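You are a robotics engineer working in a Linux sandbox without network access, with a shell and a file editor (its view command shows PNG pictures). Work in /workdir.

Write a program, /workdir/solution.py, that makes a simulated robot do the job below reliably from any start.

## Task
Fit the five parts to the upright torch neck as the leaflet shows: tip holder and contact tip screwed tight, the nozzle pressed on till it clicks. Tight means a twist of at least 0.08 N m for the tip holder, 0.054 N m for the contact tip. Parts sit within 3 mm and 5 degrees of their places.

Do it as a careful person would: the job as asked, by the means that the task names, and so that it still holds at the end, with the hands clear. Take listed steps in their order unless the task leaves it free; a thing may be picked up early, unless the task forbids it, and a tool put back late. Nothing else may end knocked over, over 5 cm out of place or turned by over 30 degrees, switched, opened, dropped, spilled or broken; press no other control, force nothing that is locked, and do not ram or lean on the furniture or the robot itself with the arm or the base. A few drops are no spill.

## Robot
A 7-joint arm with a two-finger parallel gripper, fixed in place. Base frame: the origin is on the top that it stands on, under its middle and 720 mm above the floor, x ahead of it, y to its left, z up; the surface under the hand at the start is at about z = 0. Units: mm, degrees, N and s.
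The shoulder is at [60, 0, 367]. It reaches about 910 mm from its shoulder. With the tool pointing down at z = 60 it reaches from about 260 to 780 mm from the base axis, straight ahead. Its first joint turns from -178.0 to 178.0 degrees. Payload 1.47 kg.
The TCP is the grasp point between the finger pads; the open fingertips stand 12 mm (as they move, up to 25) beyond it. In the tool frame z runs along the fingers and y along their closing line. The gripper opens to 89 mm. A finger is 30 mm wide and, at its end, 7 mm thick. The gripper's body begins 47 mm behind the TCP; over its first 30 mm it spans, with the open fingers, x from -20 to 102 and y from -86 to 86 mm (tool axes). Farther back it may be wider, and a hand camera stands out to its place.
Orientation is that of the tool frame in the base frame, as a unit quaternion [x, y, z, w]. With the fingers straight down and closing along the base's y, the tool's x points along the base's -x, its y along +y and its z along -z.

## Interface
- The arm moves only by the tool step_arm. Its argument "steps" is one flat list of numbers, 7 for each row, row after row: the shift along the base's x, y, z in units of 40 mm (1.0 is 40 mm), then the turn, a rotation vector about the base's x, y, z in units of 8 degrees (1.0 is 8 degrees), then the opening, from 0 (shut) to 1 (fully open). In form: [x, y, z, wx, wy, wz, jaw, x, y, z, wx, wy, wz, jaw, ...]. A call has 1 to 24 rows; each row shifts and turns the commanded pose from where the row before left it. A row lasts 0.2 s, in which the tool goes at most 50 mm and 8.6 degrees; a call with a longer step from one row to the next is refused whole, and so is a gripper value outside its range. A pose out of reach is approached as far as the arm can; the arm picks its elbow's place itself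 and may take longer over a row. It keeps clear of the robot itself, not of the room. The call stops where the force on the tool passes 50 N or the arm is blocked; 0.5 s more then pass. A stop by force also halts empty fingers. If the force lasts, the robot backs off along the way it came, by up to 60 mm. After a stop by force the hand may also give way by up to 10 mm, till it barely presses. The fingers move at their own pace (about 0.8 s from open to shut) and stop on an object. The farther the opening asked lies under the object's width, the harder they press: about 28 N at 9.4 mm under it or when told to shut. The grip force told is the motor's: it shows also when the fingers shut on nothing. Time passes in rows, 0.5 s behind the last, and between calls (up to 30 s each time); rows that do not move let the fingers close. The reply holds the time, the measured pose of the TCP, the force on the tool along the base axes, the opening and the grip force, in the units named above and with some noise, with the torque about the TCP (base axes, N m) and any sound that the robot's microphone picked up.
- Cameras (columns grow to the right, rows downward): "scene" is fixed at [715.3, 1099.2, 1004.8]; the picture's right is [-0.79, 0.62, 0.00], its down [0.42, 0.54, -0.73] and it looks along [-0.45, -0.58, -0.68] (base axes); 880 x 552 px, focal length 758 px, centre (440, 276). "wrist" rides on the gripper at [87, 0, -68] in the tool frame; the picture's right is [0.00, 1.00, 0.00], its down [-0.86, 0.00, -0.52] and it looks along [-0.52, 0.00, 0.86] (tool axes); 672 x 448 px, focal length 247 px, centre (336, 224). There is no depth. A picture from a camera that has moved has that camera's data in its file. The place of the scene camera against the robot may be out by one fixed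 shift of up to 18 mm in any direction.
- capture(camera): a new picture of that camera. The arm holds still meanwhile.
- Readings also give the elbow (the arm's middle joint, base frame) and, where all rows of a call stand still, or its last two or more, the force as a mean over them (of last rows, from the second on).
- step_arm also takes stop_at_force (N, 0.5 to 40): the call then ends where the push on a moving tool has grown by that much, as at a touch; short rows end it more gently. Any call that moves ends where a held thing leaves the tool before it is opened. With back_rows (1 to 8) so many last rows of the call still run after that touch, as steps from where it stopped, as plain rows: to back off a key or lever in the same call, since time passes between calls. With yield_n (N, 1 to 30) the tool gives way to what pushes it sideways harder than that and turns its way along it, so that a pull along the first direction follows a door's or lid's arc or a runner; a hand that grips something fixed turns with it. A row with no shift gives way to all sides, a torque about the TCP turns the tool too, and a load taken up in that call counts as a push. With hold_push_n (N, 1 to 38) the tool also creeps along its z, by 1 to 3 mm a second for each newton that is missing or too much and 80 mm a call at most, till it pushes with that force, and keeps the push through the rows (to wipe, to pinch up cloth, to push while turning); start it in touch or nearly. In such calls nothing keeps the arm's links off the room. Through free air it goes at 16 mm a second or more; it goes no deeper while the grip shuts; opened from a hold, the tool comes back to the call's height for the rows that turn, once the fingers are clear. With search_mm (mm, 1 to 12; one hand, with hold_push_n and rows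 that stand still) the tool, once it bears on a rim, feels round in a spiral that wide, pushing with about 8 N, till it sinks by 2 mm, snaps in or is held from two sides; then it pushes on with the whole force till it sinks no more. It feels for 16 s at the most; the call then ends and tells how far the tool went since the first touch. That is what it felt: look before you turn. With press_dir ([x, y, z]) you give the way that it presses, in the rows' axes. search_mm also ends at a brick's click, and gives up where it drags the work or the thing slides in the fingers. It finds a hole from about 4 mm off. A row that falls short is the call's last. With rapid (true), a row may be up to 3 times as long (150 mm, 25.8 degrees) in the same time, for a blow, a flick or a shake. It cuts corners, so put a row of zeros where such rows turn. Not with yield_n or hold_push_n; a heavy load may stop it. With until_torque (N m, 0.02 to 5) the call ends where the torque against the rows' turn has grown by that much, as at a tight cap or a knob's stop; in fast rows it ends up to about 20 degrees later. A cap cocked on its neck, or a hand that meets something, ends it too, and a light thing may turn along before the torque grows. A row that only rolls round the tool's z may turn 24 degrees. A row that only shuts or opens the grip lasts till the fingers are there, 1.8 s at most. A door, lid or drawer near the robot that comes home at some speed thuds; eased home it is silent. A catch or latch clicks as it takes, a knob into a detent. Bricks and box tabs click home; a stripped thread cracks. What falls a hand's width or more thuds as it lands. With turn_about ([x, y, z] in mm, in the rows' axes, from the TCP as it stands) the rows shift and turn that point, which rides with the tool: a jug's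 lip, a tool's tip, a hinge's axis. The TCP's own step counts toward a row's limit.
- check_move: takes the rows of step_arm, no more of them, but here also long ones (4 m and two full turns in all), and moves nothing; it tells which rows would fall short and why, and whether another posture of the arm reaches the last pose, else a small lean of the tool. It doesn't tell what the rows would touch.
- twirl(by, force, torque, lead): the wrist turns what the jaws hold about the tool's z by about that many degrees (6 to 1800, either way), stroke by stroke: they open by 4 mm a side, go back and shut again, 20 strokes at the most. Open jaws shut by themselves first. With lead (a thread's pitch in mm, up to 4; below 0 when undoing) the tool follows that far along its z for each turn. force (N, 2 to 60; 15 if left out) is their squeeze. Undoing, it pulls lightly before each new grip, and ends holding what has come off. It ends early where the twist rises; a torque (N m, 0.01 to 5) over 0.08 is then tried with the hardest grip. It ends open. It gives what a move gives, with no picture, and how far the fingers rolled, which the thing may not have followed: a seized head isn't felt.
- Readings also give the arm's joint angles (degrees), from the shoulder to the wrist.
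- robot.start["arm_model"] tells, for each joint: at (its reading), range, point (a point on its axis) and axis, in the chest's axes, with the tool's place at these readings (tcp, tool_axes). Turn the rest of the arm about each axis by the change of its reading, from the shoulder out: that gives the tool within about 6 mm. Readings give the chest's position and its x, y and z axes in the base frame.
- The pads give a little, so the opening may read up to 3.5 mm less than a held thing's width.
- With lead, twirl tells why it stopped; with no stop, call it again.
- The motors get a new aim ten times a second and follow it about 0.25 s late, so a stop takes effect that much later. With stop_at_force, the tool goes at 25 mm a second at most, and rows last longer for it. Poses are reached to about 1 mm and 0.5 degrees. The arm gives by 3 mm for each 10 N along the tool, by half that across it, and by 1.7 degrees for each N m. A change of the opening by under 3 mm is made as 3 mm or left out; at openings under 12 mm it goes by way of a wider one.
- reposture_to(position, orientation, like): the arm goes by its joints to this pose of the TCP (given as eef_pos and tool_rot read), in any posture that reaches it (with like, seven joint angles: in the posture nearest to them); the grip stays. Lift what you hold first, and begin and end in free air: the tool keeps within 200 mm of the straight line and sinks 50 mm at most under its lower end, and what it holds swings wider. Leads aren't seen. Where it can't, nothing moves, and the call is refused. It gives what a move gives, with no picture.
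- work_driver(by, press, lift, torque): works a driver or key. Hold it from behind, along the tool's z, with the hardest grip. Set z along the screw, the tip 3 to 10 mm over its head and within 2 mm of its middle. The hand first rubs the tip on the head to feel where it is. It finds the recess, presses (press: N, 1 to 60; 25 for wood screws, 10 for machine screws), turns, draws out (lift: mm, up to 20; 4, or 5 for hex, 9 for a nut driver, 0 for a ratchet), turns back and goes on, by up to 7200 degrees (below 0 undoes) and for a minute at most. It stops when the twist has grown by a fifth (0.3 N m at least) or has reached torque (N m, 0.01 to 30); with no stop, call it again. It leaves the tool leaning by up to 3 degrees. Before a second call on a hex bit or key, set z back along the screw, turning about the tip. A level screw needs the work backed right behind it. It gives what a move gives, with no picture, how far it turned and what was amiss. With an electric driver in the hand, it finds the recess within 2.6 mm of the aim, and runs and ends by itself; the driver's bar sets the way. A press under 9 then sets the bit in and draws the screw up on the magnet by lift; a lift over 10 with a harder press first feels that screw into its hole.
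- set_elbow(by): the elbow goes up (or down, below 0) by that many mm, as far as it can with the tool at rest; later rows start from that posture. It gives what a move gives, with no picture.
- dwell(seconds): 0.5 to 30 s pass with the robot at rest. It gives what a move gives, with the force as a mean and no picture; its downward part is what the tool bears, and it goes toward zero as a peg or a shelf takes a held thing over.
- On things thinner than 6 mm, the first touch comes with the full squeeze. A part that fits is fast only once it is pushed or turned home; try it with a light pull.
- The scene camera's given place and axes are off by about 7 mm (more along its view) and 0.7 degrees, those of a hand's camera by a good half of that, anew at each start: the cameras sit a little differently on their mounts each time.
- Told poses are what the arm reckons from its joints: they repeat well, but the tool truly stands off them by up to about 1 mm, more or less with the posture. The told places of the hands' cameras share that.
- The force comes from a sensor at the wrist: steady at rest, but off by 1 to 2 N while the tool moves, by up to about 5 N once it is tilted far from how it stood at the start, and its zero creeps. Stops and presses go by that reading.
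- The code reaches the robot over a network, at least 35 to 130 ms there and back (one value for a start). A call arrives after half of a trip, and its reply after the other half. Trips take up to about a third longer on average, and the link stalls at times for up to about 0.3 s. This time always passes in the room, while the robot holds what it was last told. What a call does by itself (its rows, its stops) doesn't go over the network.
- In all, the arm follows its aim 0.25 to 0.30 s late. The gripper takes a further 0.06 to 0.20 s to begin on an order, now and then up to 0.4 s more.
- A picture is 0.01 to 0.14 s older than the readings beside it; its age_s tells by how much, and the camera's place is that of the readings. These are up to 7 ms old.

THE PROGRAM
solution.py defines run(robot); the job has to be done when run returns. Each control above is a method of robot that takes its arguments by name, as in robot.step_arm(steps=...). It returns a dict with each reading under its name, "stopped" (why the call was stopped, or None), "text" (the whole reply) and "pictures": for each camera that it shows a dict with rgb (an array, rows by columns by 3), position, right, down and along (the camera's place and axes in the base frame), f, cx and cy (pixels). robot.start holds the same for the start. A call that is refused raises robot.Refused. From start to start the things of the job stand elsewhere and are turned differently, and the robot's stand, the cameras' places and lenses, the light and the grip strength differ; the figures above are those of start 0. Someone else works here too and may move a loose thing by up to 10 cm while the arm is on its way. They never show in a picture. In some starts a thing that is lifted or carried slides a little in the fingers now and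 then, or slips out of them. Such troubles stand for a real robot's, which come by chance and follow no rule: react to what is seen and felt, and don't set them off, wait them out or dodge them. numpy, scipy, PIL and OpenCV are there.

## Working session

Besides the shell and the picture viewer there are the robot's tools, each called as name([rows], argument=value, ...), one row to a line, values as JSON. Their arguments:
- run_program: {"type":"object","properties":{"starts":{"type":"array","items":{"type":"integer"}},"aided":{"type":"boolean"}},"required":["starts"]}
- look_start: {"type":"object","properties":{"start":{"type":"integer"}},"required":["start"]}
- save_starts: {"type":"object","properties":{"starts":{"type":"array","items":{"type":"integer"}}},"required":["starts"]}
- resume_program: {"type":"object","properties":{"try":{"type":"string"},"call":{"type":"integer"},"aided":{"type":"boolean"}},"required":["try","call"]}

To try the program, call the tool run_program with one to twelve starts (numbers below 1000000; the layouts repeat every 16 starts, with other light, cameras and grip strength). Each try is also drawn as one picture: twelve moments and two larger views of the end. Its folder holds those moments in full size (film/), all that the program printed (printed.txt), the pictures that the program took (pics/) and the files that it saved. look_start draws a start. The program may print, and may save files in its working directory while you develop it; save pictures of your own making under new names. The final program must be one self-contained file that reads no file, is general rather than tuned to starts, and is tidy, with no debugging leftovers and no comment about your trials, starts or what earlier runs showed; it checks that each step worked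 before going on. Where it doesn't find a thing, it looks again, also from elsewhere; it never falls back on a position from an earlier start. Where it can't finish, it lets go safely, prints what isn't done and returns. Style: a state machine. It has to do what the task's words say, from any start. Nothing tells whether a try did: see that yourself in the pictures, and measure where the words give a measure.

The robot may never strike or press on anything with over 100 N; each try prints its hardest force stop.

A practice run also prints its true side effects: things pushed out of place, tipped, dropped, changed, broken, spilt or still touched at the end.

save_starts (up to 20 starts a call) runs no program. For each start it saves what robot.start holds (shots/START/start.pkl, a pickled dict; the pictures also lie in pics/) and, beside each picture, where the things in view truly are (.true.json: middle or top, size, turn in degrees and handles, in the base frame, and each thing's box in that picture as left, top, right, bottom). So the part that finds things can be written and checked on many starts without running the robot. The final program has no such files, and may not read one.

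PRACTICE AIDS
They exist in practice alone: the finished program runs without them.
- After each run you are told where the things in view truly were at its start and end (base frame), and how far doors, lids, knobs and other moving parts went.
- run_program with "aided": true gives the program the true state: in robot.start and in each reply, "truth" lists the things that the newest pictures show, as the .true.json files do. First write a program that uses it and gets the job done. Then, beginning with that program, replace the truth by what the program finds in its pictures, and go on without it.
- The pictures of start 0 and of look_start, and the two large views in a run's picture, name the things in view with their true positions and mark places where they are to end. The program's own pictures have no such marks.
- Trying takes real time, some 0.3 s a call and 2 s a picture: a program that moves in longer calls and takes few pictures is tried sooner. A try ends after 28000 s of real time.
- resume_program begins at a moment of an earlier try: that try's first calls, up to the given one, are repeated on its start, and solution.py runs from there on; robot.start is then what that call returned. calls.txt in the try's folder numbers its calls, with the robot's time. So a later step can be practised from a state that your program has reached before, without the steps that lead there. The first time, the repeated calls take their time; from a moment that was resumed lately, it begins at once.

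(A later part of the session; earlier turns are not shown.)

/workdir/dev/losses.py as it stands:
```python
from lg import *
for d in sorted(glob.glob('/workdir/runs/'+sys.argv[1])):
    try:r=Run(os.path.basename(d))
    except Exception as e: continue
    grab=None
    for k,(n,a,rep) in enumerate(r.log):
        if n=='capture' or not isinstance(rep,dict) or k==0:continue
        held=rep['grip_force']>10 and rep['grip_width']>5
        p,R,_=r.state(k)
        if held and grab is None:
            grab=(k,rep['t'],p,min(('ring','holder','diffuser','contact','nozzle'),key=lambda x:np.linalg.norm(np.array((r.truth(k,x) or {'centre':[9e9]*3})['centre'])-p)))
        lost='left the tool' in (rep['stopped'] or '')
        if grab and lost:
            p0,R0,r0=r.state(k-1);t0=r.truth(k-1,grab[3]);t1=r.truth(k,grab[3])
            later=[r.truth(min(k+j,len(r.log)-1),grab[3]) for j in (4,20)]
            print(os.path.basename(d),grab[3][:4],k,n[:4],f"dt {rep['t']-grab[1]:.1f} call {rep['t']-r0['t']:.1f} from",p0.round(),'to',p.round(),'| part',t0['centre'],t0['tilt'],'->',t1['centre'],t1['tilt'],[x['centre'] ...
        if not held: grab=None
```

View /workdir/runs/020_start6/film.png

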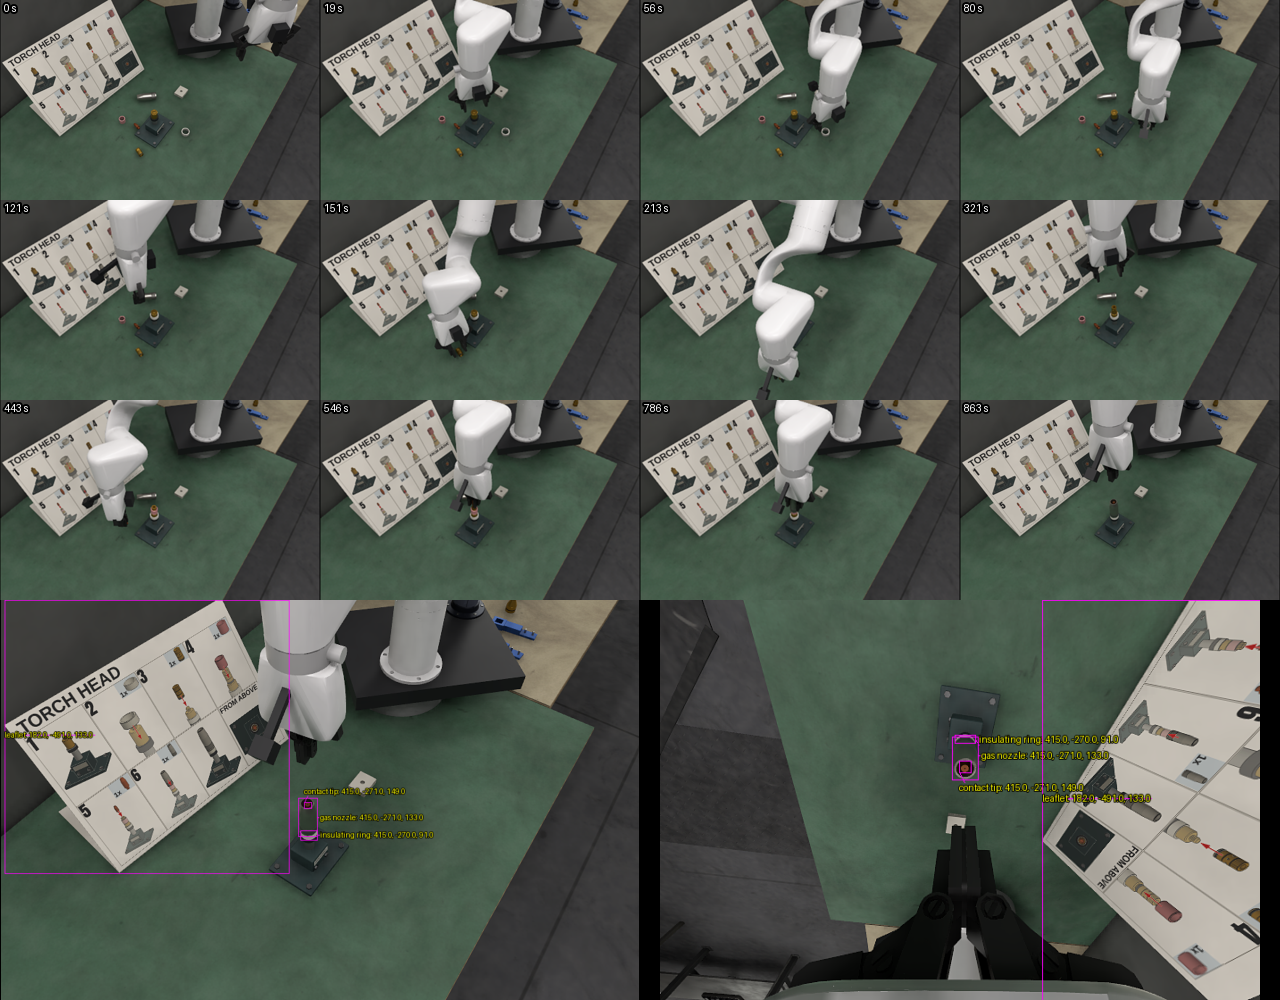

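```bash
cd /workdir; for s in 6 1; do awk '/== slip_on gas nozzle/{f=1} f' runs/020_start$s/debug.txt | grep -v "refine\|picture" | sed 's/ q\[[^]]*\]//' | cut -c1-200 | head -48; done; cd dev; python losses.py '020*'
```

```text
== slip_on gas nozzle held P([ 0.23 -0.    5.9 ] az180.0 el-89.9) truth ([415.0, -270.0, 215.0], 0)
   [378] step t768.0 [415.3,-269.7,221.5] F[0.5,0.4,-0.3] w28.1    
   measure_slide P([ 415.48 -269.82  214.81] az-83.4 el89.9) 0.0s
   [380] step t769.2 [415.4,-269.7,213.8] F[0.7,0.4,-0.2] w28.1    
   [381] step t770.3 [415.7,-268.7,214.7] F[0.4,0.4,-0.5] w28.1    
   [382] step t771.3 [414.5,-269.5,214.4] F[0.0,0.3,-0.5] w28.1    
   [383] stepG t775.2 [414.2,-269.7,175.8] F[0.6,0.4,-0.3] w28.1    
   [384] stepG t777.2 [415.0,-269.7,173.4] F[0.4,-0.2,0.9] w28.1   TOUCH 
   [385] step t785.6 [414.0,-267.8,167.7] F[0.2,0.2,1.3] w28.1  {'hold_push_n': 7.0, 'search_mm': 3.0}  ['the tool went since the first touch: [-1.0, 2.1, -5.4]', 'stopped in row 3: it sank and bears 
   [386] stepG t787.1 [414.1,-268.0,167.6] F[0.3,0.1,1.0] w28.1   TOUCH 
   [387] step t788.9 [414.3,-267.8,222.8] F[0.1,-0.1,-0.6] w28.1    
   measure_slide P([ 414.46 -268.02  216.53] az77.3 el89.3) 0.0s
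   [389] step t790.1 [415.5,-269.2,214.6] F[0.5,-0.1,-0.5] w28.1    
   [390] step t791.2 [415.4,-269.1,214.1] F[0.4,-0.1,-0.6] w28.1    
   [391] stepG t793.8 [414.8,-269.0,195.8] F[0.2,0.0,-0.4] w28.1   TOUCH 
   [392] stepG t798.9 [414.7,-269.0,180.2] F[0.3,0.2,-0.5] w28.1   TOUCH 
   [393] step t812.0 [413.6,-269.6,160.3] F[0.4,0.0,1.4] w27.5  {'hold_push_n': 7.0, 'search_mm': 5.0}  ['the tool went since the first touch: [-1.8, 0.1, -8.4]', 'stopped in row 3: it sank and bears 
   [394] stepG t813.4 [413.7,-269.8,160.2] F[0.4,0.4,1.0] w27.5   TOUCH 
   [395] step t815.4 [413.9,-269.2,222.0] F[0.3,0.2,-1.0] w27.5    
   measure_slide P([ 414.17 -269.32  215.43] az-169.2 el89.1) 0.1s
   [397] step t816.7 [415.3,-269.6,214.1] F[0.2,0.1,-0.3] w27.5    
   [398] step t817.7 [415.2,-269.7,214.2] F[0.1,0.0,-0.3] w27.5    
   [399] step t818.8 [415.2,-268.5,214.7] F[0.1,0.0,-0.5] w27.5    
   [400] stepG t822.6 [415.2,-268.5,176.3] F[0.1,-0.2,-0.1] w27.5    
   [401] stepG t824.5 [415.4,-268.8,173.7] F[0.0,0.0,0.7] w27.5   TOUCH 
   [402] step t831.2 [416.0,-271.0,147.3] F[0.4,0.2,1.5] w27.5  {'hold_push_n': 7.0, 'search_mm': 7.0}  ['the tool went since the first touch: [0.4, -2.2, -26.5]', 'stopped in row 3: it sank and bears
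   [403] stepG t832.7 [416.0,-271.0,147.3] F[0.4,-0.2,0.9] w27.5   TOUCH 
== press gas nozzle held P([0.23 0.   6.57] az180.0 el-89.9) truth ([416.0, -272.0, 141.0], 3)
   [404] step t834.3 [416.0,-271.0,147.3] F[0.3,-0.1,0.6] w44.0    
   [405] step t835.6 [415.4,-270.7,215.6] F[0.1,-0.3,0.5] w44.0    
   [406] step t836.6 [415.9,-269.8,215.6] F[0.0,0.0,0.5] w44.0    
   [407] step t838.5 [415.8,-269.9,215.5] F[0.1,-0.2,0.5] w0.0    
   [408] stepG t843.1 [415.2,-269.6,200.8] F[0.0,0.0,1.7] w0.0   TOUCH 
   [409] step t844.4 [415.7,-270.2,200.9] F[-0.3,0.0,4.6] w0.0    
   [410] step t845.7 [416.1,-270.1,200.8] F[-1.7,0.7,9.7] w0.0    
   [411] step t846.9 [416.3,-269.0,198.1] F[-1.2,0.5,8.8] w0.0    
   [412] step t848.2 [416.3,-269.5,197.9] F[-1.8,2.3,13.5] w0.0    
   [413] step t849.5 [416.0,-269.6,197.8] F[-1.3,1.5,14.6] w0.0    
   [414] step t850.7 [415.9,-269.7,197.7] F[-1.9,2.1,16.4] w0.0    
   [415] step t852.0 [415.3,-269.8,197.2] F[-1.2,1.9,17.3] w0.0    
   [416] step t853.2 [415.7,-269.7,197.0] F[-2.7,1.8,20.0] w0.0    
   [417] step t854.5 [415.6,-269.6,196.7] F[-2.0,1.5,21.2] w0.0    
   [418] step t855.7 [415.6,-269.6,196.7] F[-2.9,2.1,23.5] w0.0    
   [419] step t857.0 [415.7,-269.6,196.4] F[-3.7,2.9,25.4] w0.0    
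   [420] step t858.3 [415.7,-269.6,196.3] F[-4.7,3.5,28.0] w0.0    
   [421] step t859.4 [414.3,-268.2,192.3] F[-0.3,0.7,2.8] w0.0    ['heard: snap', 'stops so far: 1, the hardest at 50 N', 'stopped in row 3: the force on the tool passed its limit at 50 N (the ']
   [422] step t860.5 [414.2,-268.5,194.4] F[0.1,-0.1,0.8] w0.0    ['stops so far: 1, the hardest at 50 N']
   [423] step t861.5 [415.1,-269.6,213.5] F[0.5,-0.4,0.2] w0.0    ['stops so far: 1, the hardest at 50 N']
== slip_on gas nozzle held P([-0.22 -0.    6.3 ] az-180.0 el-89.7) truth ([436.0, 150.0, 217.0], 0)
   [456] step t881.8 [435.9,149.6,223.4] F[0.2,-0.4,-0.3] w27.5    
   measure_slide P([435.71 149.51 216.49] az-175.3 el89.6) 0.0s
   [458] step t882.9 [435.9,149.6,215.5] F[0.4,-0.1,-0.5] w27.5    
   [459] stepG t886.6 [435.6,149.6,177.4] F[0.4,0.1,-0.2] w27.5    
   [460] stepG t892.0 [436.1,149.8,158.1] F[0.5,0.2,0.0] w27.5    
   [461] stepG t895.6 [436.1,150.0,148.5] F[0.7,0.1,-0.5] w27.5   TOUCH 
== press gas nozzle held P([-0.22 -0.    6.91] az180.0 el-89.7) truth ([437.0, 151.0, 142.0], 1)
   [462] step t897.2 [436.2,149.9,149.6] F[0.1,0.1,0.5] w44.0    
   [463] step t898.4 [435.2,150.3,216.2] F[0.2,-0.2,0.4] w44.0    
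   [464] step t899.3 [435.4,150.3,216.0] F[0.3,-0.1,0.4] w44.0    
   [465] step t900.9 [435.4,149.2,215.8] F[0.3,0.0,0.9] w0.0    
   [466] stepG t905.3 [435.9,149.3,202.0] F[0.2,-0.4,1.2] w0.0   TOUCH 
   [467] step t906.5 [436.6,149.9,201.8] F[-0.1,0.1,4.3] w0.0    
   [468] step t907.7 [435.9,150.2,199.4] F[-0.1,-0.5,4.4] w0.0    
   [469] step t908.8 [436.8,150.1,198.5] F[-0.6,-0.5,8.9] w0.0    
   [470] step t910.0 [437.1,150.0,198.1] F[-0.7,-0.7,11.3] w0.0    
   [471] step t911.2 [436.4,150.2,197.5] F[-1.0,-0.6,13.4] w0.0    
   [472] step t912.4 [436.3,150.4,197.1] F[-0.9,-0.7,14.9] w0.0    
   [473] step t913.5 [434.6,148.9,193.3] F[-0.8,-0.3,10.7] w0.0    ['heard: snap']
   [474] step t914.5 [434.0,148.7,194.8] F[0.2,0.0,0.8] w0.0    
   [475] step t915.5 [435.3,149.8,213.9] F[0.4,0.1,0.7] w0.0    
== next_part gas nozzle held None truth ([436.0, 151.0, 133.0], 0)
gas nozzle: fitted
== finish  held None truth None
   [476] step t916.9 [435.6,149.9,300.5] F[0.4,-0.1,0.6] w0.0    
All five parts are fitted.
  END [435.86 149.78   0.  ] [-5.05 -2.98  0.67  0.13  0.04  0.25] [ 0.87  1.23 -0.  ] cpu 33 left []
020_start1 hold 135 step dt 8.9 call 1.5 from [411. 306. 231.] to [413. 260. 205.] | part [418.0, 302.0, 211.0] 92 -> [503.0, 219.0, 8.0] 90 [[520.0, 283.0, 8.0], [520.0, 283.0, 8.0]] rolled 109
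020_start1 cont 300 step dt 1.4 call 1.4 from [315. 105.  29.] to [315. 105.  70.] | part [312.0, 100.0, 6.0] 90 -> [313.0, 101.0, 6.0] 90 [[313.0, 101.0, 6.0], [313.0, 101.0, 6.0]] rolled 4
```

```bash
cd /workdir; ls; ls dev dev/src; wc dev/src/*; cat dev/src/1_base.py
```

```text
__pycache__
dev
pics
runs
shots
solution.py
start0
dev:
build.sh
c0.py
core.py
e8.py
e9.py
ev1.py
ev2.py
ev3.py
ev4.py
ev5.py
exp_common.py
expbase.py
geo.py
held.py
k0.py
k1.py
lay0.pkl
lay1.pkl
lay10.pkl
lay11.pkl
lay12.pkl
lay13.pkl
lay14.pkl
lay15.pkl
lay2.pkl
lay3.pkl
lay4.pkl
lay5.pkl
lay6.pkl
lay7.pkl
lay8.pkl
lay9.pkl
lg.py
lib0.py
lib1.py
losses.py
m1.py
m16.py
m2.py
mock.py
mont.py
p1.py
p2.py
show.sh
slides.py
slides2.py
src
src_v1
t1.py
t2.py
t3.py
t4.py
t5.py
t6.py
u1.py
u2.py
u3.py
u4.py
u5.py
v1.py
v2.py
vis1.py

dev/src:
1_base.py
2_vision.py
3_room.py
4_arm.py
5_job.py
9_debug.py
  253  1496 10880 dev/src/1_base.py
  367  2306 18888 dev/src/2_vision.py
  167  1144  9869 dev/src/3_room.py
  305  1816 15866 dev/src/4_arm.py
  483  2483 23606 dev/src/5_job.py
   69   465  4324 dev/src/9_debug.py
 1644  9710 83433 total
"""Builds up a welding torch's head: ring, tip holder, diffuser, contact tip and nozzle.

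Lengths are in mm, angles in degrees, forces in N and twists in N m, all in the base frame.
"""
import functools
import itertools
from typing import NamedTuple

import cv2
import numpy as np
from scipy.optimize import least_squares
from scipy.spatial.transform import Rotation

UP = np.array([0.0, 0.0, 1.0])


class Setback(Exception):
    """A step did not go as planned; the job may go on after a fresh look."""


class Snag(Setback):
    """A setback that may come from how the arm went about it, so that another way is to be preferred."""


# ---------------------------------------------------------------- geometry

def level(heading):
    """The level unit vector with this heading."""
    return np.array([np.cos(np.radians(heading)), np.sin(np.radians(heading)), 0.0])


def heading_of(vector):
    return float(np.degrees(np.arctan2(vector[1], vector[0])))


def at_height(point, z):
    return np.array([point[0], point[1], z], float)


def turn(rotvec):
    return Rotation.from_rotvec(rotvec, degrees=True).as_matrix()


def unit(vectors):
    return vectors / (np.linalg.norm(vectors, axis=-1, keepdims=True) + 1e-9)


def across(axis):
    """Two unit vectors square to the axis; the first one is level."""
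    first = unit(np.cross(UP, axis)) if abs(axis[2]) < 0.999 else unit(np.cross([0, 1.0, 0], axis))
    return first, np.cross(axis, first)


@functools.lru_cache(maxsize=4096)
def tool(heading, tilt=0.0, roll=0.0):
    """Fingers down, the camera looking toward `heading`; `tilt` raises the camera."""
    return turn([0, 0, heading]) @ turn([roll, 0, 0]) @ turn([0, 180 + tilt, 0])


def box_points(box, spacing):
    """Points on the faces of the box (x0, x1, y0, y1, z0, z1)."""
    ticks = [np.linspace(a, b, int(np.ceil((b - a) / spacing)) + 1) for a, b in zip(box[::2], box[1::2])]
    points = np.array(list(itertools.product(*ticks)))
    return points[((points == box[::2]) | (points == box[1::2])).any(1)]


def box_distance(points, box):
    gaps = np.maximum(np.array(box[::2]) - points, points - np.array(box[1::2]))
    return np.linalg.norm(np.maximum(gaps, 0), axis=-1) + np.minimum(gaps.max(-1), 0)


def post_distance(points, centre, radius, top):
    side = np.hypot(points[..., 0] - centre[0], points[..., 1] - centre[1]) - radius
    above = points[..., 2] - top
    return np.hypot(np.maximum(side, 0), np.maximum(above, 0)) + np.minimum(np.maximum(side, above), 0)


# ---------------------------------------------------------------- the parts

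class Pose(NamedTuple):
    """A round thing's middle, and its axis from the end that goes down to the end that goes up."""
    centre: np.ndarray
    axis: np.ndarray

    @property
    def lying(self):
        return abs(self.axis[2]) < 0.7

    @property
    def upright(self):
        return self.axis[2] >= 0.7

    def reversed(self):
        return Pose(self.centre, -self.axis)


class Part(NamedTuple):
    name: str
    colour: str
    pieces: tuple           # convex stretches of the outline, as (height, radius) pairs
    bore: float = 0.0       # radius of the hole that one can see through
    two_way: bool = False   # either end may go down
    mirrors: bool = False   # when it stands, its side takes on the bench's colour
    grip: tuple = (0, 0)    # the stretch that the pads can hold
    hold: float = 0.0       # the TCP over the lower end, when held from above
    rim: float = 0.0        # height at which the lower end meets the torch when it is off centre
    seat: float = 0.0       # height at which the lower end comes to rest
    home: float = 0.0       # height of the lower end when it is fitted
    pitch: float = 0.0      # of its thread
    twist: float = 0.0      # that it is tightened with

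    @property
    def length(self):
        return self.pieces[-1][-1][0]

    @property
    def radius(self):
        return max(radius for piece in self.pieces for _, radius in piece)

    def standing(self, place, floor=0.0):
        return Pose(at_height(place, floor + self.length / 2), UP)

    def circle(self, pose, height, radius, count=36):
        first, second = across(pose.axis)
        angles = np.linspace(0, 2 * np.pi, count, endpoint=False)[:, None]
        middle = pose.centre + (height - self.length / 2) * pose.axis
        return middle + radius * (np.cos(angles) * first + np.sin(angles) * second)

    def solids(self, pose, count=36):
        """One cloud of points for each convex piece."""
        return [np.concatenate([self.circle(pose, *ring, count) for ring in piece]) for piece in self.pieces]


RING = Part("insulating ring", "grey", (((0, 14), (12, 14)),), bore=11.3, two_way=True,
            grip=(0, 12), hold=27, rim=111, seat=85, home=85)
HOLDER = Part("tip holder", "brass", (((0, 7.2), (0.8, 7.9), (28, 7.9)),), bore=4,
              grip=(0, 28), hold=33, rim=120, seat=115.5, home=111, pitch=1.5, twist=0.12)
DIFFUSER = Part("gas diffuser", "pink", (((0, 11), (20, 11)),), bore=8.5, two_way=True,
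                grip=(0, 20), hold=28, rim=139, seat=111, home=111)
TIP = Part("contact tip", "copper", (((0, 3.1), (0.6, 3.6), (7, 3.6)), ((6.2, 5.9), (24.5, 5.9), (33, 3.8))),
           grip=(6.2, 24.5), hold=35, rim=139, seat=136.5, home=132.8, pitch=1.25, twist=0.085)
NOZZLE = Part("gas nozzle", "grey", (((0, 13), (1, 14), (44, 14), (72, 11)),), bore=9, mirrors=True,
              grip=(0, 44), hold=42, rim=131, seat=105, home=97)
PARTS = (RING, HOLDER, DIFFUSER, TIP, NOZZLE)

NECK = Part("torch neck", "brass", (((0, 10.8), (25, 10.8), (26, 9.9)), ((25, 4.5), (34, 4.5), (35, 3.6))),
            home=85)
PLATE = (-60, 60, -45, 45, -10, 6)
PEDESTAL = (-26, 26, -27, 27, 0, 43)
PLATFORM = (-140, 137, -118, 222, 66, 101)
LEAFLET_HALF_WIDTH, LEAFLET_FOOT, LEAFLET_RIDGE, LEAFLET_HEIGHT = 210, 96, -47, 265


# ---------------------------------------------------------------- the robot's shape

LINKS = np.array([[60, 0, 367], [60, 0, 367], [60, 0, 660], [112.5, 0, 660],
                  [35, 0, 1002.5], [35, 0, 1002.5], [-41, 0, 1099.5], [-41, 0, 1249.3]])
SHOULDER = LINKS[0]
LOWEST = np.array([-170, -110, -170, 5, -168, -85, -166.0])
HIGHEST = np.array([170, 112, 170, 160, 168, 170, 166.0])
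WRIST_FLIP = 163.0
FULL_OPENING = 89.0
PAD_HALF_WIDTH = 15.0
CAMERA_PLACE = np.array([87.0, 0.0, -68.0])
CAMERA_BODY = (68, 102, -18, 18, -90, -47)
PALM = (-21, 21, -55, 55, -90, -45)
HAND_BACK = (-38, 38, -50, 50, -150, -90)


def forward(joints):
    """Places and frames of the seven joints and of the tool, for rows of joint angles."""
    angles = np.radians(joints)
    frame, place = np.tile(np.eye(3), (len(angles), 1, 1)), np.tile(SHOULDER, (len(angles), 1))
    places, frames = np.empty((len(angles), 8, 3)), np.empty((len(angles), 8, 3, 3))
    for j in range(7):
        cos, sin = np.cos(angles[:, j, None]), np.sin(angles[:, j, None])
        a, b = (2, 0) if j % 2 else (0, 1)
        frame[:, :, a], frame[:, :, b] = (cos * frame[:, :, a] + sin * frame[:, :, b],
                                          cos * frame[:, :, b] - sin * frame[:, :, a])
        places[:, j], frames[:, j] = place, frame
        place = place + frame @ (LINKS[j + 1] - LINKS[j])
    places[:, 7], frames[:, 7] = place, frame * [-1, -1, 1]
    return places, frames


def inverse(positions, rotations, seeds):
    """Joint angles near the seeds for these tool poses, and which of them reach theirs within the joints' ranges."""
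    joints = np.array(seeds, float)
    weight = np.tile([1, 1, 0.3, 1, 1, 1, 1.0], (len(joints), 1))
    for _ in range(45):
        places, frames = forward(joints)
        slip = Rotation.from_matrix(rotations @ frames[:, 7].transpose(0, 2, 1)).as_rotvec()
        error = np.c_[(positions - places[:, 7]) / 300, slip]
        size = np.linalg.norm(error, axis=1)
        if size.max() < 1e-4:
            break
        axes = np.stack([frames[:, j, :, 1 if j % 2 else 2] for j in range(7)], 1)
        rates = np.concatenate([np.cross(axes, places[:, 7:] - places[:, :7]) / 300, axes], 2) * weight[..., None]
        damped = rates.transpose(0, 2, 1) @ rates + np.eye(6) * (1e-4 + 0.02 * size ** 2)[:, None, None]
        step = np.degrees(rates @ np.linalg.solve(damped, error[..., None]))[..., 0] * weight
        joints += step * np.minimum(1, 25 / (abs(step).max(1, keepdims=True) + 1e-9))
        joints[:, 4] = np.clip(joints[:, 4], -WRIST_FLIP, WRIST_FLIP)
        weight[:, 4] = np.where(abs(joints[:, 4]) == WRIST_FLIP, 0.02, 1)
    return joints, (size < 2e-3) & ((joints > LOWEST) & (joints < HIGHEST)).all(1)


def seed_postures(positions, rotations):
    """Five ways to hold the wrist for each pose, as starting points for `inverse`."""
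    seeds = np.array([[heading_of(position - SHOULDER), 25, 0, 120, roll, bend, 0]
                      for position in positions
                      for roll, bend in ((0, 30), (85, 65), (-85, 65), (150, 30), (-150, 30))], float)
    missing = forward(seeds)[1][:, 7].transpose(0, 2, 1) @ np.repeat(rotations, 5, 0)
    seeds[:, 6] = np.degrees(np.arctan2(missing[:, 1, 0] - missing[:, 0, 1], missing[:, 0, 0] + missing[:, 1, 1]))
    return seeds


def awkwardness(joints):
    """How far these postures are from an upright elbow and from easy joint angles."""
    strain = np.maximum(abs(joints[:, [3, 6]]) - [150, 140], 0) @ [0.6, 0.3]
    return 0.3 * abs(joints[:, 2]) + 0.04 * abs(joints[:, 4]) + 0.1 * np.maximum(-joints[:, 5], 0) + strain


def arm_balls(joints):
    """Middles and radii of balls that cover the forearm and the wrist."""
    places, frames = forward(joints)
    forearm = [places[:, 4] - back * frames[:, 4, :, 2] for back in (0, 70, 140, 210, 280)]
    wrist = [places[:, 6] - back * frames[:, 6, :, 2] for back in (0, 50, 97)]
    return np.stack(forearm + wrist + [places[:, 3]], 1), np.array([85, 85, 75, 60, 60, 46, 48, 56, 85])


def fingertip(opening):
    """How far the fingertips stand beyond the TCP."""
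    return np.sqrt(55 ** 2 - (opening / 2 - 9) ** 2) - 29.9


def finger_boxes(opening):
    half, end = opening / 2, fingertip(opening)
    boxes = [(-15, 15, half, half + 7.5, end - 20, end),
             (-15, 15, half, half + 13, end - 38, end - 20),
             (-17, 17, half + 1, half + 25, end - 52, end - 38),
             (-17, 17, min(half + 2, 16), half + 40, -90, end - 52)]
    return boxes + [(x0, x1, -y1, -y0, z0, z1) for x0, x1, y0, y1, z0, z1 in boxes]


@functools.lru_cache(maxsize=None)
def hand_points(opening):
    """Points on the hand in tool axes, and the extra room that each is to be given."""
    fingers = [box_points(box, 7.5 if box[5] > -5 else 14) for box in finger_boxes(opening)]
    body = [box_points(box, 24) for box in (PALM, HAND_BACK, CAMERA_BODY)]
    points = np.concatenate(fingers + body)
    return points, np.where(points[:, 2] < -45, 5.0, 0.0)
```

```bash
cd /workdir; cat dev/src/4_arm.py
```

```text
# ---------------------------------------------------------------- moving the arm

class Arm:
    """The robot's controls, with the commanded pose kept track of."""
    FREE_STEP, CARRY_STEP = 35.0, 11.0      # mm per row

    def __init__(self, robot):
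        self.robot = robot
        self.opening = FULL_OPENING
        self.take(robot.start, adopt=True)

    def take(self, reply, adopt=False):
        self.reply = reply
        self.position = np.array(reply["eef_pos"], float)
        self.rotation = Rotation.from_quat(reply["tool_rot"]).as_matrix()
        self.joints = np.array(reply["joint angles"], float)
        self.width = reply["grip_width"]
        if adopt or reply["stopped"]:
            self.aim, self.aim_rotation = self.position, self.rotation

    @property
    def gripping(self):
        return self.opening == 0 and self.width > 4

    def follow(self, positions, rotations, rest=0, **options):
        """Commands these poses, one a row; gives the reason where the move was stopped."""
        spins = Rotation.from_matrix(rotations @ np.r_[[self.aim_rotation], rotations[:-1]].transpose(0, 2, 1))
        rows = np.zeros((len(positions) + rest, 7))
        rows[:len(positions), :6] = np.c_[np.diff(np.r_[[self.aim], positions], axis=0) / 40, spins.as_rotvec(degrees=True) / 8]
        rows[:, 6] = self.opening / FULL_OPENING
        self.aim, self.aim_rotation = positions[-1], rotations[-1]
        for first in range(0, len(rows), 24):
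            self.take(self.robot.step_arm(steps=rows[first:first + 24].ravel().tolist(), **options))
            if self.reply["stopped"]:
                return self.reply["stopped"]
        return None

    def rows(self, position, rotation=None, step=None, rest=1, **options):
        """Commands a straight move; gives the reason where it was stopped."""
        rotation = self.aim_rotation if rotation is None else rotation
        step = step or (self.CARRY_STEP if self.gripping else self.FREE_STEP)
        shift, spin = position - self.aim, Rotation.from_matrix(rotation @ self.aim_rotation.T).as_rotvec(degrees=True)
        count = int(np.ceil(max(np.linalg.norm(shift) / step, np.linalg.norm(spin) / 6, 1)))
        shares = np.arange(1, count + 1)[:, None] / count
        return self.follow(self.aim + shares * shift, turn(shares * spin) @ self.aim_rotation, rest, **options)

    def check(self, stopped):
        if stopped and "left the tool" in stopped:
            raise Setback("it slipped out of the fingers")
        if stopped:
            raise Snag(f"a move was cut short ({stopped})")

    def line(self, position, rotation=None):
        self.check(self.rows(position, rotation))
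        if np.linalg.norm(self.position - position) > 4:
            raise Snag("a move fell short")

    def rise(self, by):
        self.line(self.aim + by * UP)

    def settle(self, position, rotation=None):
        """Goes to the position and trims off what the arm misses it by."""
        self.line(position, rotation)
        for _ in range(2):
            miss = position - self.position
            if np.linalg.norm(miss[:2]) > 0.35:
                self.line(self.aim + 0.7 * miss)

    def touch(self, shift, step=1.0):
        """Moves by `shift` until something is touched; tells whether it was."""
        return bool(self.rows(self.aim + shift, step=step, rest=0, stop_at_force=3.0))

    def lower(self, height, step=1.0):
        return self.touch(min(height - self.position[2], 0) * UP, step)

    def jaws(self, opening):
        if opening != self.opening:
            self.opening = opening
            self.rows(self.aim, rest=2)

    def swing(self, joints):
        """Goes to this posture, in shorter legs where the robot finds no way at once; tells whether it got there."""
        position, rotation = (chain[0, 7] for chain in forward(joints[None]))
        try:
            reply = self.robot.reposture_to(position=position.tolist(), like=joints.tolist(),
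                                            orientation=Rotation.from_matrix(rotation).as_quat().tolist())
        except self.robot.Refused:
            return abs(joints - self.joints).max() > 25 and self.swing((joints + self.joints) / 2) and self.swing(joints)
        self.aim, self.aim_rotation = position, rotation
        self.take(reply)
        self.check(reply["stopped"])
        return True

    def glide(self, joints):
        """Like `swing`, but slowly, so that a part that slips out of the fingers is not flung across the bench."""
        way = np.linspace(self.joints, joints, 500)
        positions, rotations = (chain[:, 7] for chain in forward(way))
        spins = np.degrees(Rotation.from_matrix(rotations[1:] @ rotations[:-1].transpose(0, 2, 1)).magnitude())
        shifts = np.linalg.norm(np.diff(positions, axis=0), axis=1)
        clock = np.cumsum(np.maximum(np.maximum(shifts / self.CARRY_STEP, spins / 5), abs(way[1] - way[0]).max() / 5))
        stops = 1 + np.searchsorted(clock, np.linspace(0, clock[-1], 2 + int(clock[-1]))[1:])
        for leg in np.array_split(stops, 1 + len(stops) // 12):
            self.check(self.follow(positions[leg], rotations[leg]))
            if abs(self.joints - way[leg[-1]]).max() > 20 and not self.swing(way[leg[-1]]):
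                return False
        return True

    def feel_for_hole(self, width):
        """Feels round with the held part; tells whether it sank in or is held from two sides."""
        rows = [0, 0, 0, 0, 0, 0, self.opening / FULL_OPENING] * 3
        self.take(self.robot.step_arm(steps=rows, hold_push_n=7.0, search_mm=width), adopt=True)
        return "held from two sides" in (self.reply["stopped"] or "")

    def twirl(self, **settings):
        self.take(self.robot.twirl(**settings), adopt=True)
        self.opening = self.width
        return self.reply["stopped"] or ""


class Reach(NamedTuple):
    """A pose of the hand that is fit to be taken, and the posture in which to arrive over it."""
    position: np.ndarray
    rotation: np.ndarray
    opening: float
    approach: float
    joints: np.ndarray


class Planner:
    """Picks poses and paths that the arm reaches without touching anything."""

    def __init__(self, arm, room):
        self.arm, self.room = arm, room
        self.load = np.empty((0, 3))
        self.shunned, self.last_posture = [], arm.joints

    def hand_gaps(self, positions, rotations, opening, off_bench=False):
        points, extra = hand_points(round(opening))
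        points, extra = np.r_[points, self.load], np.r_[extra, np.zeros(len(self.load))]
        world = positions[:, None] + points @ rotations.transpose(0, 2, 1)
        over_bench = world[..., 2] if off_bench else np.where(extra > 0, world[..., 2], np.inf)
        return (np.minimum(self.room.distance(world), over_bench) - extra).min(1)

    def arm_gaps(self, joints):
        middles, radii = arm_balls(joints)
        return (np.minimum(self.room.distance(middles), middles[..., 2]) - radii).min(1)

    def postures(self, positions, rotations, approach):
        """For each pose, the best joint angles at `approach` over it, and their cost (inf where none will do)."""
        seeds = seed_postures(positions, rotations)
        positions, rotations = np.repeat(positions, 5, 0), np.repeat(rotations, 5, 0)
        high, high_reached = inverse(positions + approach * UP, rotations, seeds)
        low, low_reached = inverse(positions, rotations, high)
        gaps = np.minimum(self.arm_gaps(low), self.arm_gaps(high))
        costs = (np.maximum(awkwardness(low), awkwardness(high)) + 0.1 * abs(high - low)[:, [2, 4]].sum(1)
                 + 0.2 * np.maximum(30 - gaps, 0) + 0.005 * abs(high - self.arm.joints).sum(1))
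        if len(self.load):
            costs += 0.2 * np.maximum(abs(high[:, 4] - self.arm.joints[4]) - 100, 0)
        for joints in self.shunned:
            costs += 12 * (abs(high - joints).max(1) < 12)
        costs = np.where(low_reached & high_reached & (gaps > 8), costs, np.inf).reshape(-1, 5)
        return high.reshape(-1, 5, 7)[np.arange(len(costs)), costs.argmin(1)], costs.min(1)

    def choose(self, options, opening, approach, need, limit=np.inf):
        """The best of the (cost, position, rotation) options that leaves the hand `need` mm of room, or None."""
        options, best, lowest = sorted(options, key=lambda option: option[0]), None, limit
        for first in range(0, len(options), 60):
            costs, positions, rotations = map(np.array, zip(*options[first:first + 60]))
            if costs[0] > lowest - 2:
                break
            gaps = np.minimum(*(self.hand_gaps(positions + up * UP, rotations, opening) for up in (0, approach)))
            free = gaps >= need
            if free.any():
                positions, rotations = positions[free], rotations[free]
                joints, effort = self.postures(positions, rotations, approach)
                costs = costs[free] + effort + np.maximum(need + 8 - gaps[free], 0)
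                k = costs.argmin()
                if costs[k] < lowest:
                    best, lowest = Reach(positions[k], rotations[k], opening, approach, joints[k]), costs[k]
        return best

    def lifted(self, joints):
        """The posture itself, then others like it with the hand ever higher: straight up, else off the range's rim."""
        position, rotation = (chain[0, 7] for chain in forward(joints[None]))
        outward = (position - SHOULDER) * [1, 1, 0]
        inset = unit(outward) * np.clip(np.linalg.norm(outward), 400, 600) - outward
        postures = [joints]
        for up in (40, 90, 160, 250):
            lifted, reached = inverse(position + up * UP + np.outer((0, 0.4, 1), inset), np.array([rotation] * 3), [joints] * 3)
            postures += list(lifted[reached][:1])
        return postures

    def tightness(self, route):
        """By how much the route lacks the room it should have (inf where it comes too near a thing)."""
        path = np.concatenate([np.linspace(a, b, 3 + int(abs(b - a).max() / 2.5)) for a, b in zip(route, route[1:])])
        places, frames = forward(path)
        gone = np.r_[0, np.cumsum(np.linalg.norm(np.diff(places[:, 7], axis=0), axis=1))]
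        lack = 0.0
        for gaps in (self.arm_gaps(path), self.hand_gaps(places[:, 7], frames[:, 7], self.arm.width, off_bench=True)):
            wanted = np.minimum(gaps[0] + 0.15 * gone, gaps[-1] + 0.15 * (gone[-1] - gone)) - 4
            if (gaps < np.minimum(wanted, min(12, gaps[0] - 4, gaps[-1] - 4))).any():
                return np.inf
            lack += max((np.minimum(wanted, 35) - gaps).max(), 0)
        return lack

    def travel(self, reach):
        """Brings the hand over the reach by the joints, lifting it at either end as far as needed."""
        self.last_posture = reach.joints
        for least in (0, 2, 4, 6):
            exits, entries = self.lifted(self.arm.joints), self.lifted(reach.joints)
            best, lowest = None, np.inf
            for i, j in sorted(np.ndindex(len(exits), len(entries)), key=sum):
                if least <= i + j < lowest:
                    stops = [exits[i]] * (i > 0) + [entries[j]] * (j > 0) + [reach.joints]
                    cost = i + j + self.tightness([self.arm.joints] + stops)
                    if cost < lowest:
                        best, lowest = stops, cost
            if best and all(map(self.arm.glide if len(self.load) else self.arm.swing, best)):
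                return self.arm.line(reach.position + reach.approach * UP, reach.rotation)
        raise Snag("there is no free way for the arm")


# ---------------------------------------------------------------- ways to take and set down a part

ROLL_OVER_TILTS = (-18, 72)


def lowest_finger_point(rotation, opening):
    """The lowest corner of the fingertips from the TCP, whether they are open this far or shut."""
    corners = np.array(list(itertools.product((-15, 15), (-opening / 2 - 7.5, opening / 2 + 7.5), [25.1]))) @ rotation.T
    return corners[:, 2].min()


def in_hand(pose, position, rotation):
    """The pose in tool axes once the shutting fingers have centred the part."""
    axis = pose.axis @ rotation
    return Pose((pose.centre - position) @ rotation * [1, 0, 1], unit(axis * ([0, 1, 0] if abs(axis[1]) > 0.7 else [1, 0, 1])))


def in_room(held, position, rotation):
    return Pose(position + rotation @ held.centre, rotation @ held.axis)


def top_grasps(part, pose):
    position = pose.centre + (part.hold - part.length / 2) * UP
    toward = heading_of(SHOULDER - position)
    return [(abs(offset) / 40, position, tool(round(toward) + offset)) for offset in range(-165, 166, 15)]


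def roll_over_grasps(part, pose):
    """Grasps from which a quarter turn of the hand sets the part on its lower end, or lays a standing one down."""
    tilt = ROLL_OVER_TILTS[0]
    if not pose.lying:
        headings, heels = range(0, 360, 15), [part.radius]
    else:
        headings = [heading_of(-pose.axis) + flip for flip in ((0, 180) if part.two_way else (0,))]
        heels = [part.length / 2 - extra for extra in ((12, 6, 18) if part is NOZZLE else (0,))]
    height = 1.0 if pose.lying else max(1.5, part.length - 50)
    options = []
    for heading, (rank, heel) in itertools.product(headings, enumerate(heels)):
        rotation = tool(heading, tilt)
        setback = 2 * PAD_HALF_WIDTH * np.cos(np.radians(tilt)) + 1.2
        corner = at_height(pose.centre + (heel - setback) * level(heading), height)
        options.append((rank, corner - rotation @ [PAD_HALF_WIDTH, 0, fingertip(2 * part.radius)], rotation))
    return options


def any_grasps(part, pose, opening):
    """All the grasps that hold the part well enough to move it, upright and central ones first."""
    if pose.lying:
        headings, rolls = heading_of(pose.axis) + np.array([0, 180]), (0, -12, 12)
    else:
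        headings, rolls = range(0, 360, 15), (0,)
    spine = pose.centre + (np.linspace(*part.grip, 15)[:, None] - part.length / 2) * pose.axis
    span = (part.grip[1] - part.grip[0]) / 15
    lifts = (1, 4, 7.5, 10) if pose.lying else np.array([2, 8]) + max(0, part.length - 55)
    options = []
    for heading, tilt, roll in itertools.product(headings, (0, -15, 15, -30, 30, 45, 60), rolls):
        rotation = tool(heading, tilt, roll)
        upward = np.cross(level(heading), rotation[:, 1])
        for along, lift in itertools.product(range(-24, 25, 6), lifts):
            position = spine[7] + along * level(heading)
            position = position + upward * (lift - lowest_finger_point(rotation, opening) - position[2]) / upward[2]
            x, _, z = ((spine - position) @ rotation).T
            depth = np.clip(np.min([PAD_HALF_WIDTH - abs(x), 24.5 - z, z + 12], 0), 0, 4)
            if depth.sum() * span >= 18:
                hold = min(depth.sum() * span, 70)
                options.append((abs(tilt) / 8 + abs(roll) + abs(along) / 12 + (70 - hold) / 5, position, rotation))
    return options


def end_grasps(part, pose):
    """Grasps by the two ends, for a part that lies up against something."""
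    options = []
    for flip, tilt, aside, lift in itertools.product((-90, 90), (0, -15, 15, -30, 30), range(-12, 13, 3), (1, 4, 7.5)):
        heading = heading_of(pose.axis) + flip
        rotation = tool(heading, tilt)
        corners = np.array([[x, 0, fingertip(part.length)] for x in (-PAD_HALF_WIDTH, PAD_HALF_WIDTH)])
        position = at_height(pose.centre + aside * level(heading), lift - (corners @ rotation[2]).min())
        position -= (position[2] - pose.centre[2]) * np.tan(np.radians(tilt)) * level(heading)
        x, _, z = (pose.centre - position) @ rotation
        if abs(x) < PAD_HALF_WIDTH - 2 and z < fingertip(part.length) - 2:
            options.append((abs(tilt) / 8 + abs(aside) / 4 + lift / 2, position, rotation))
    return options
```

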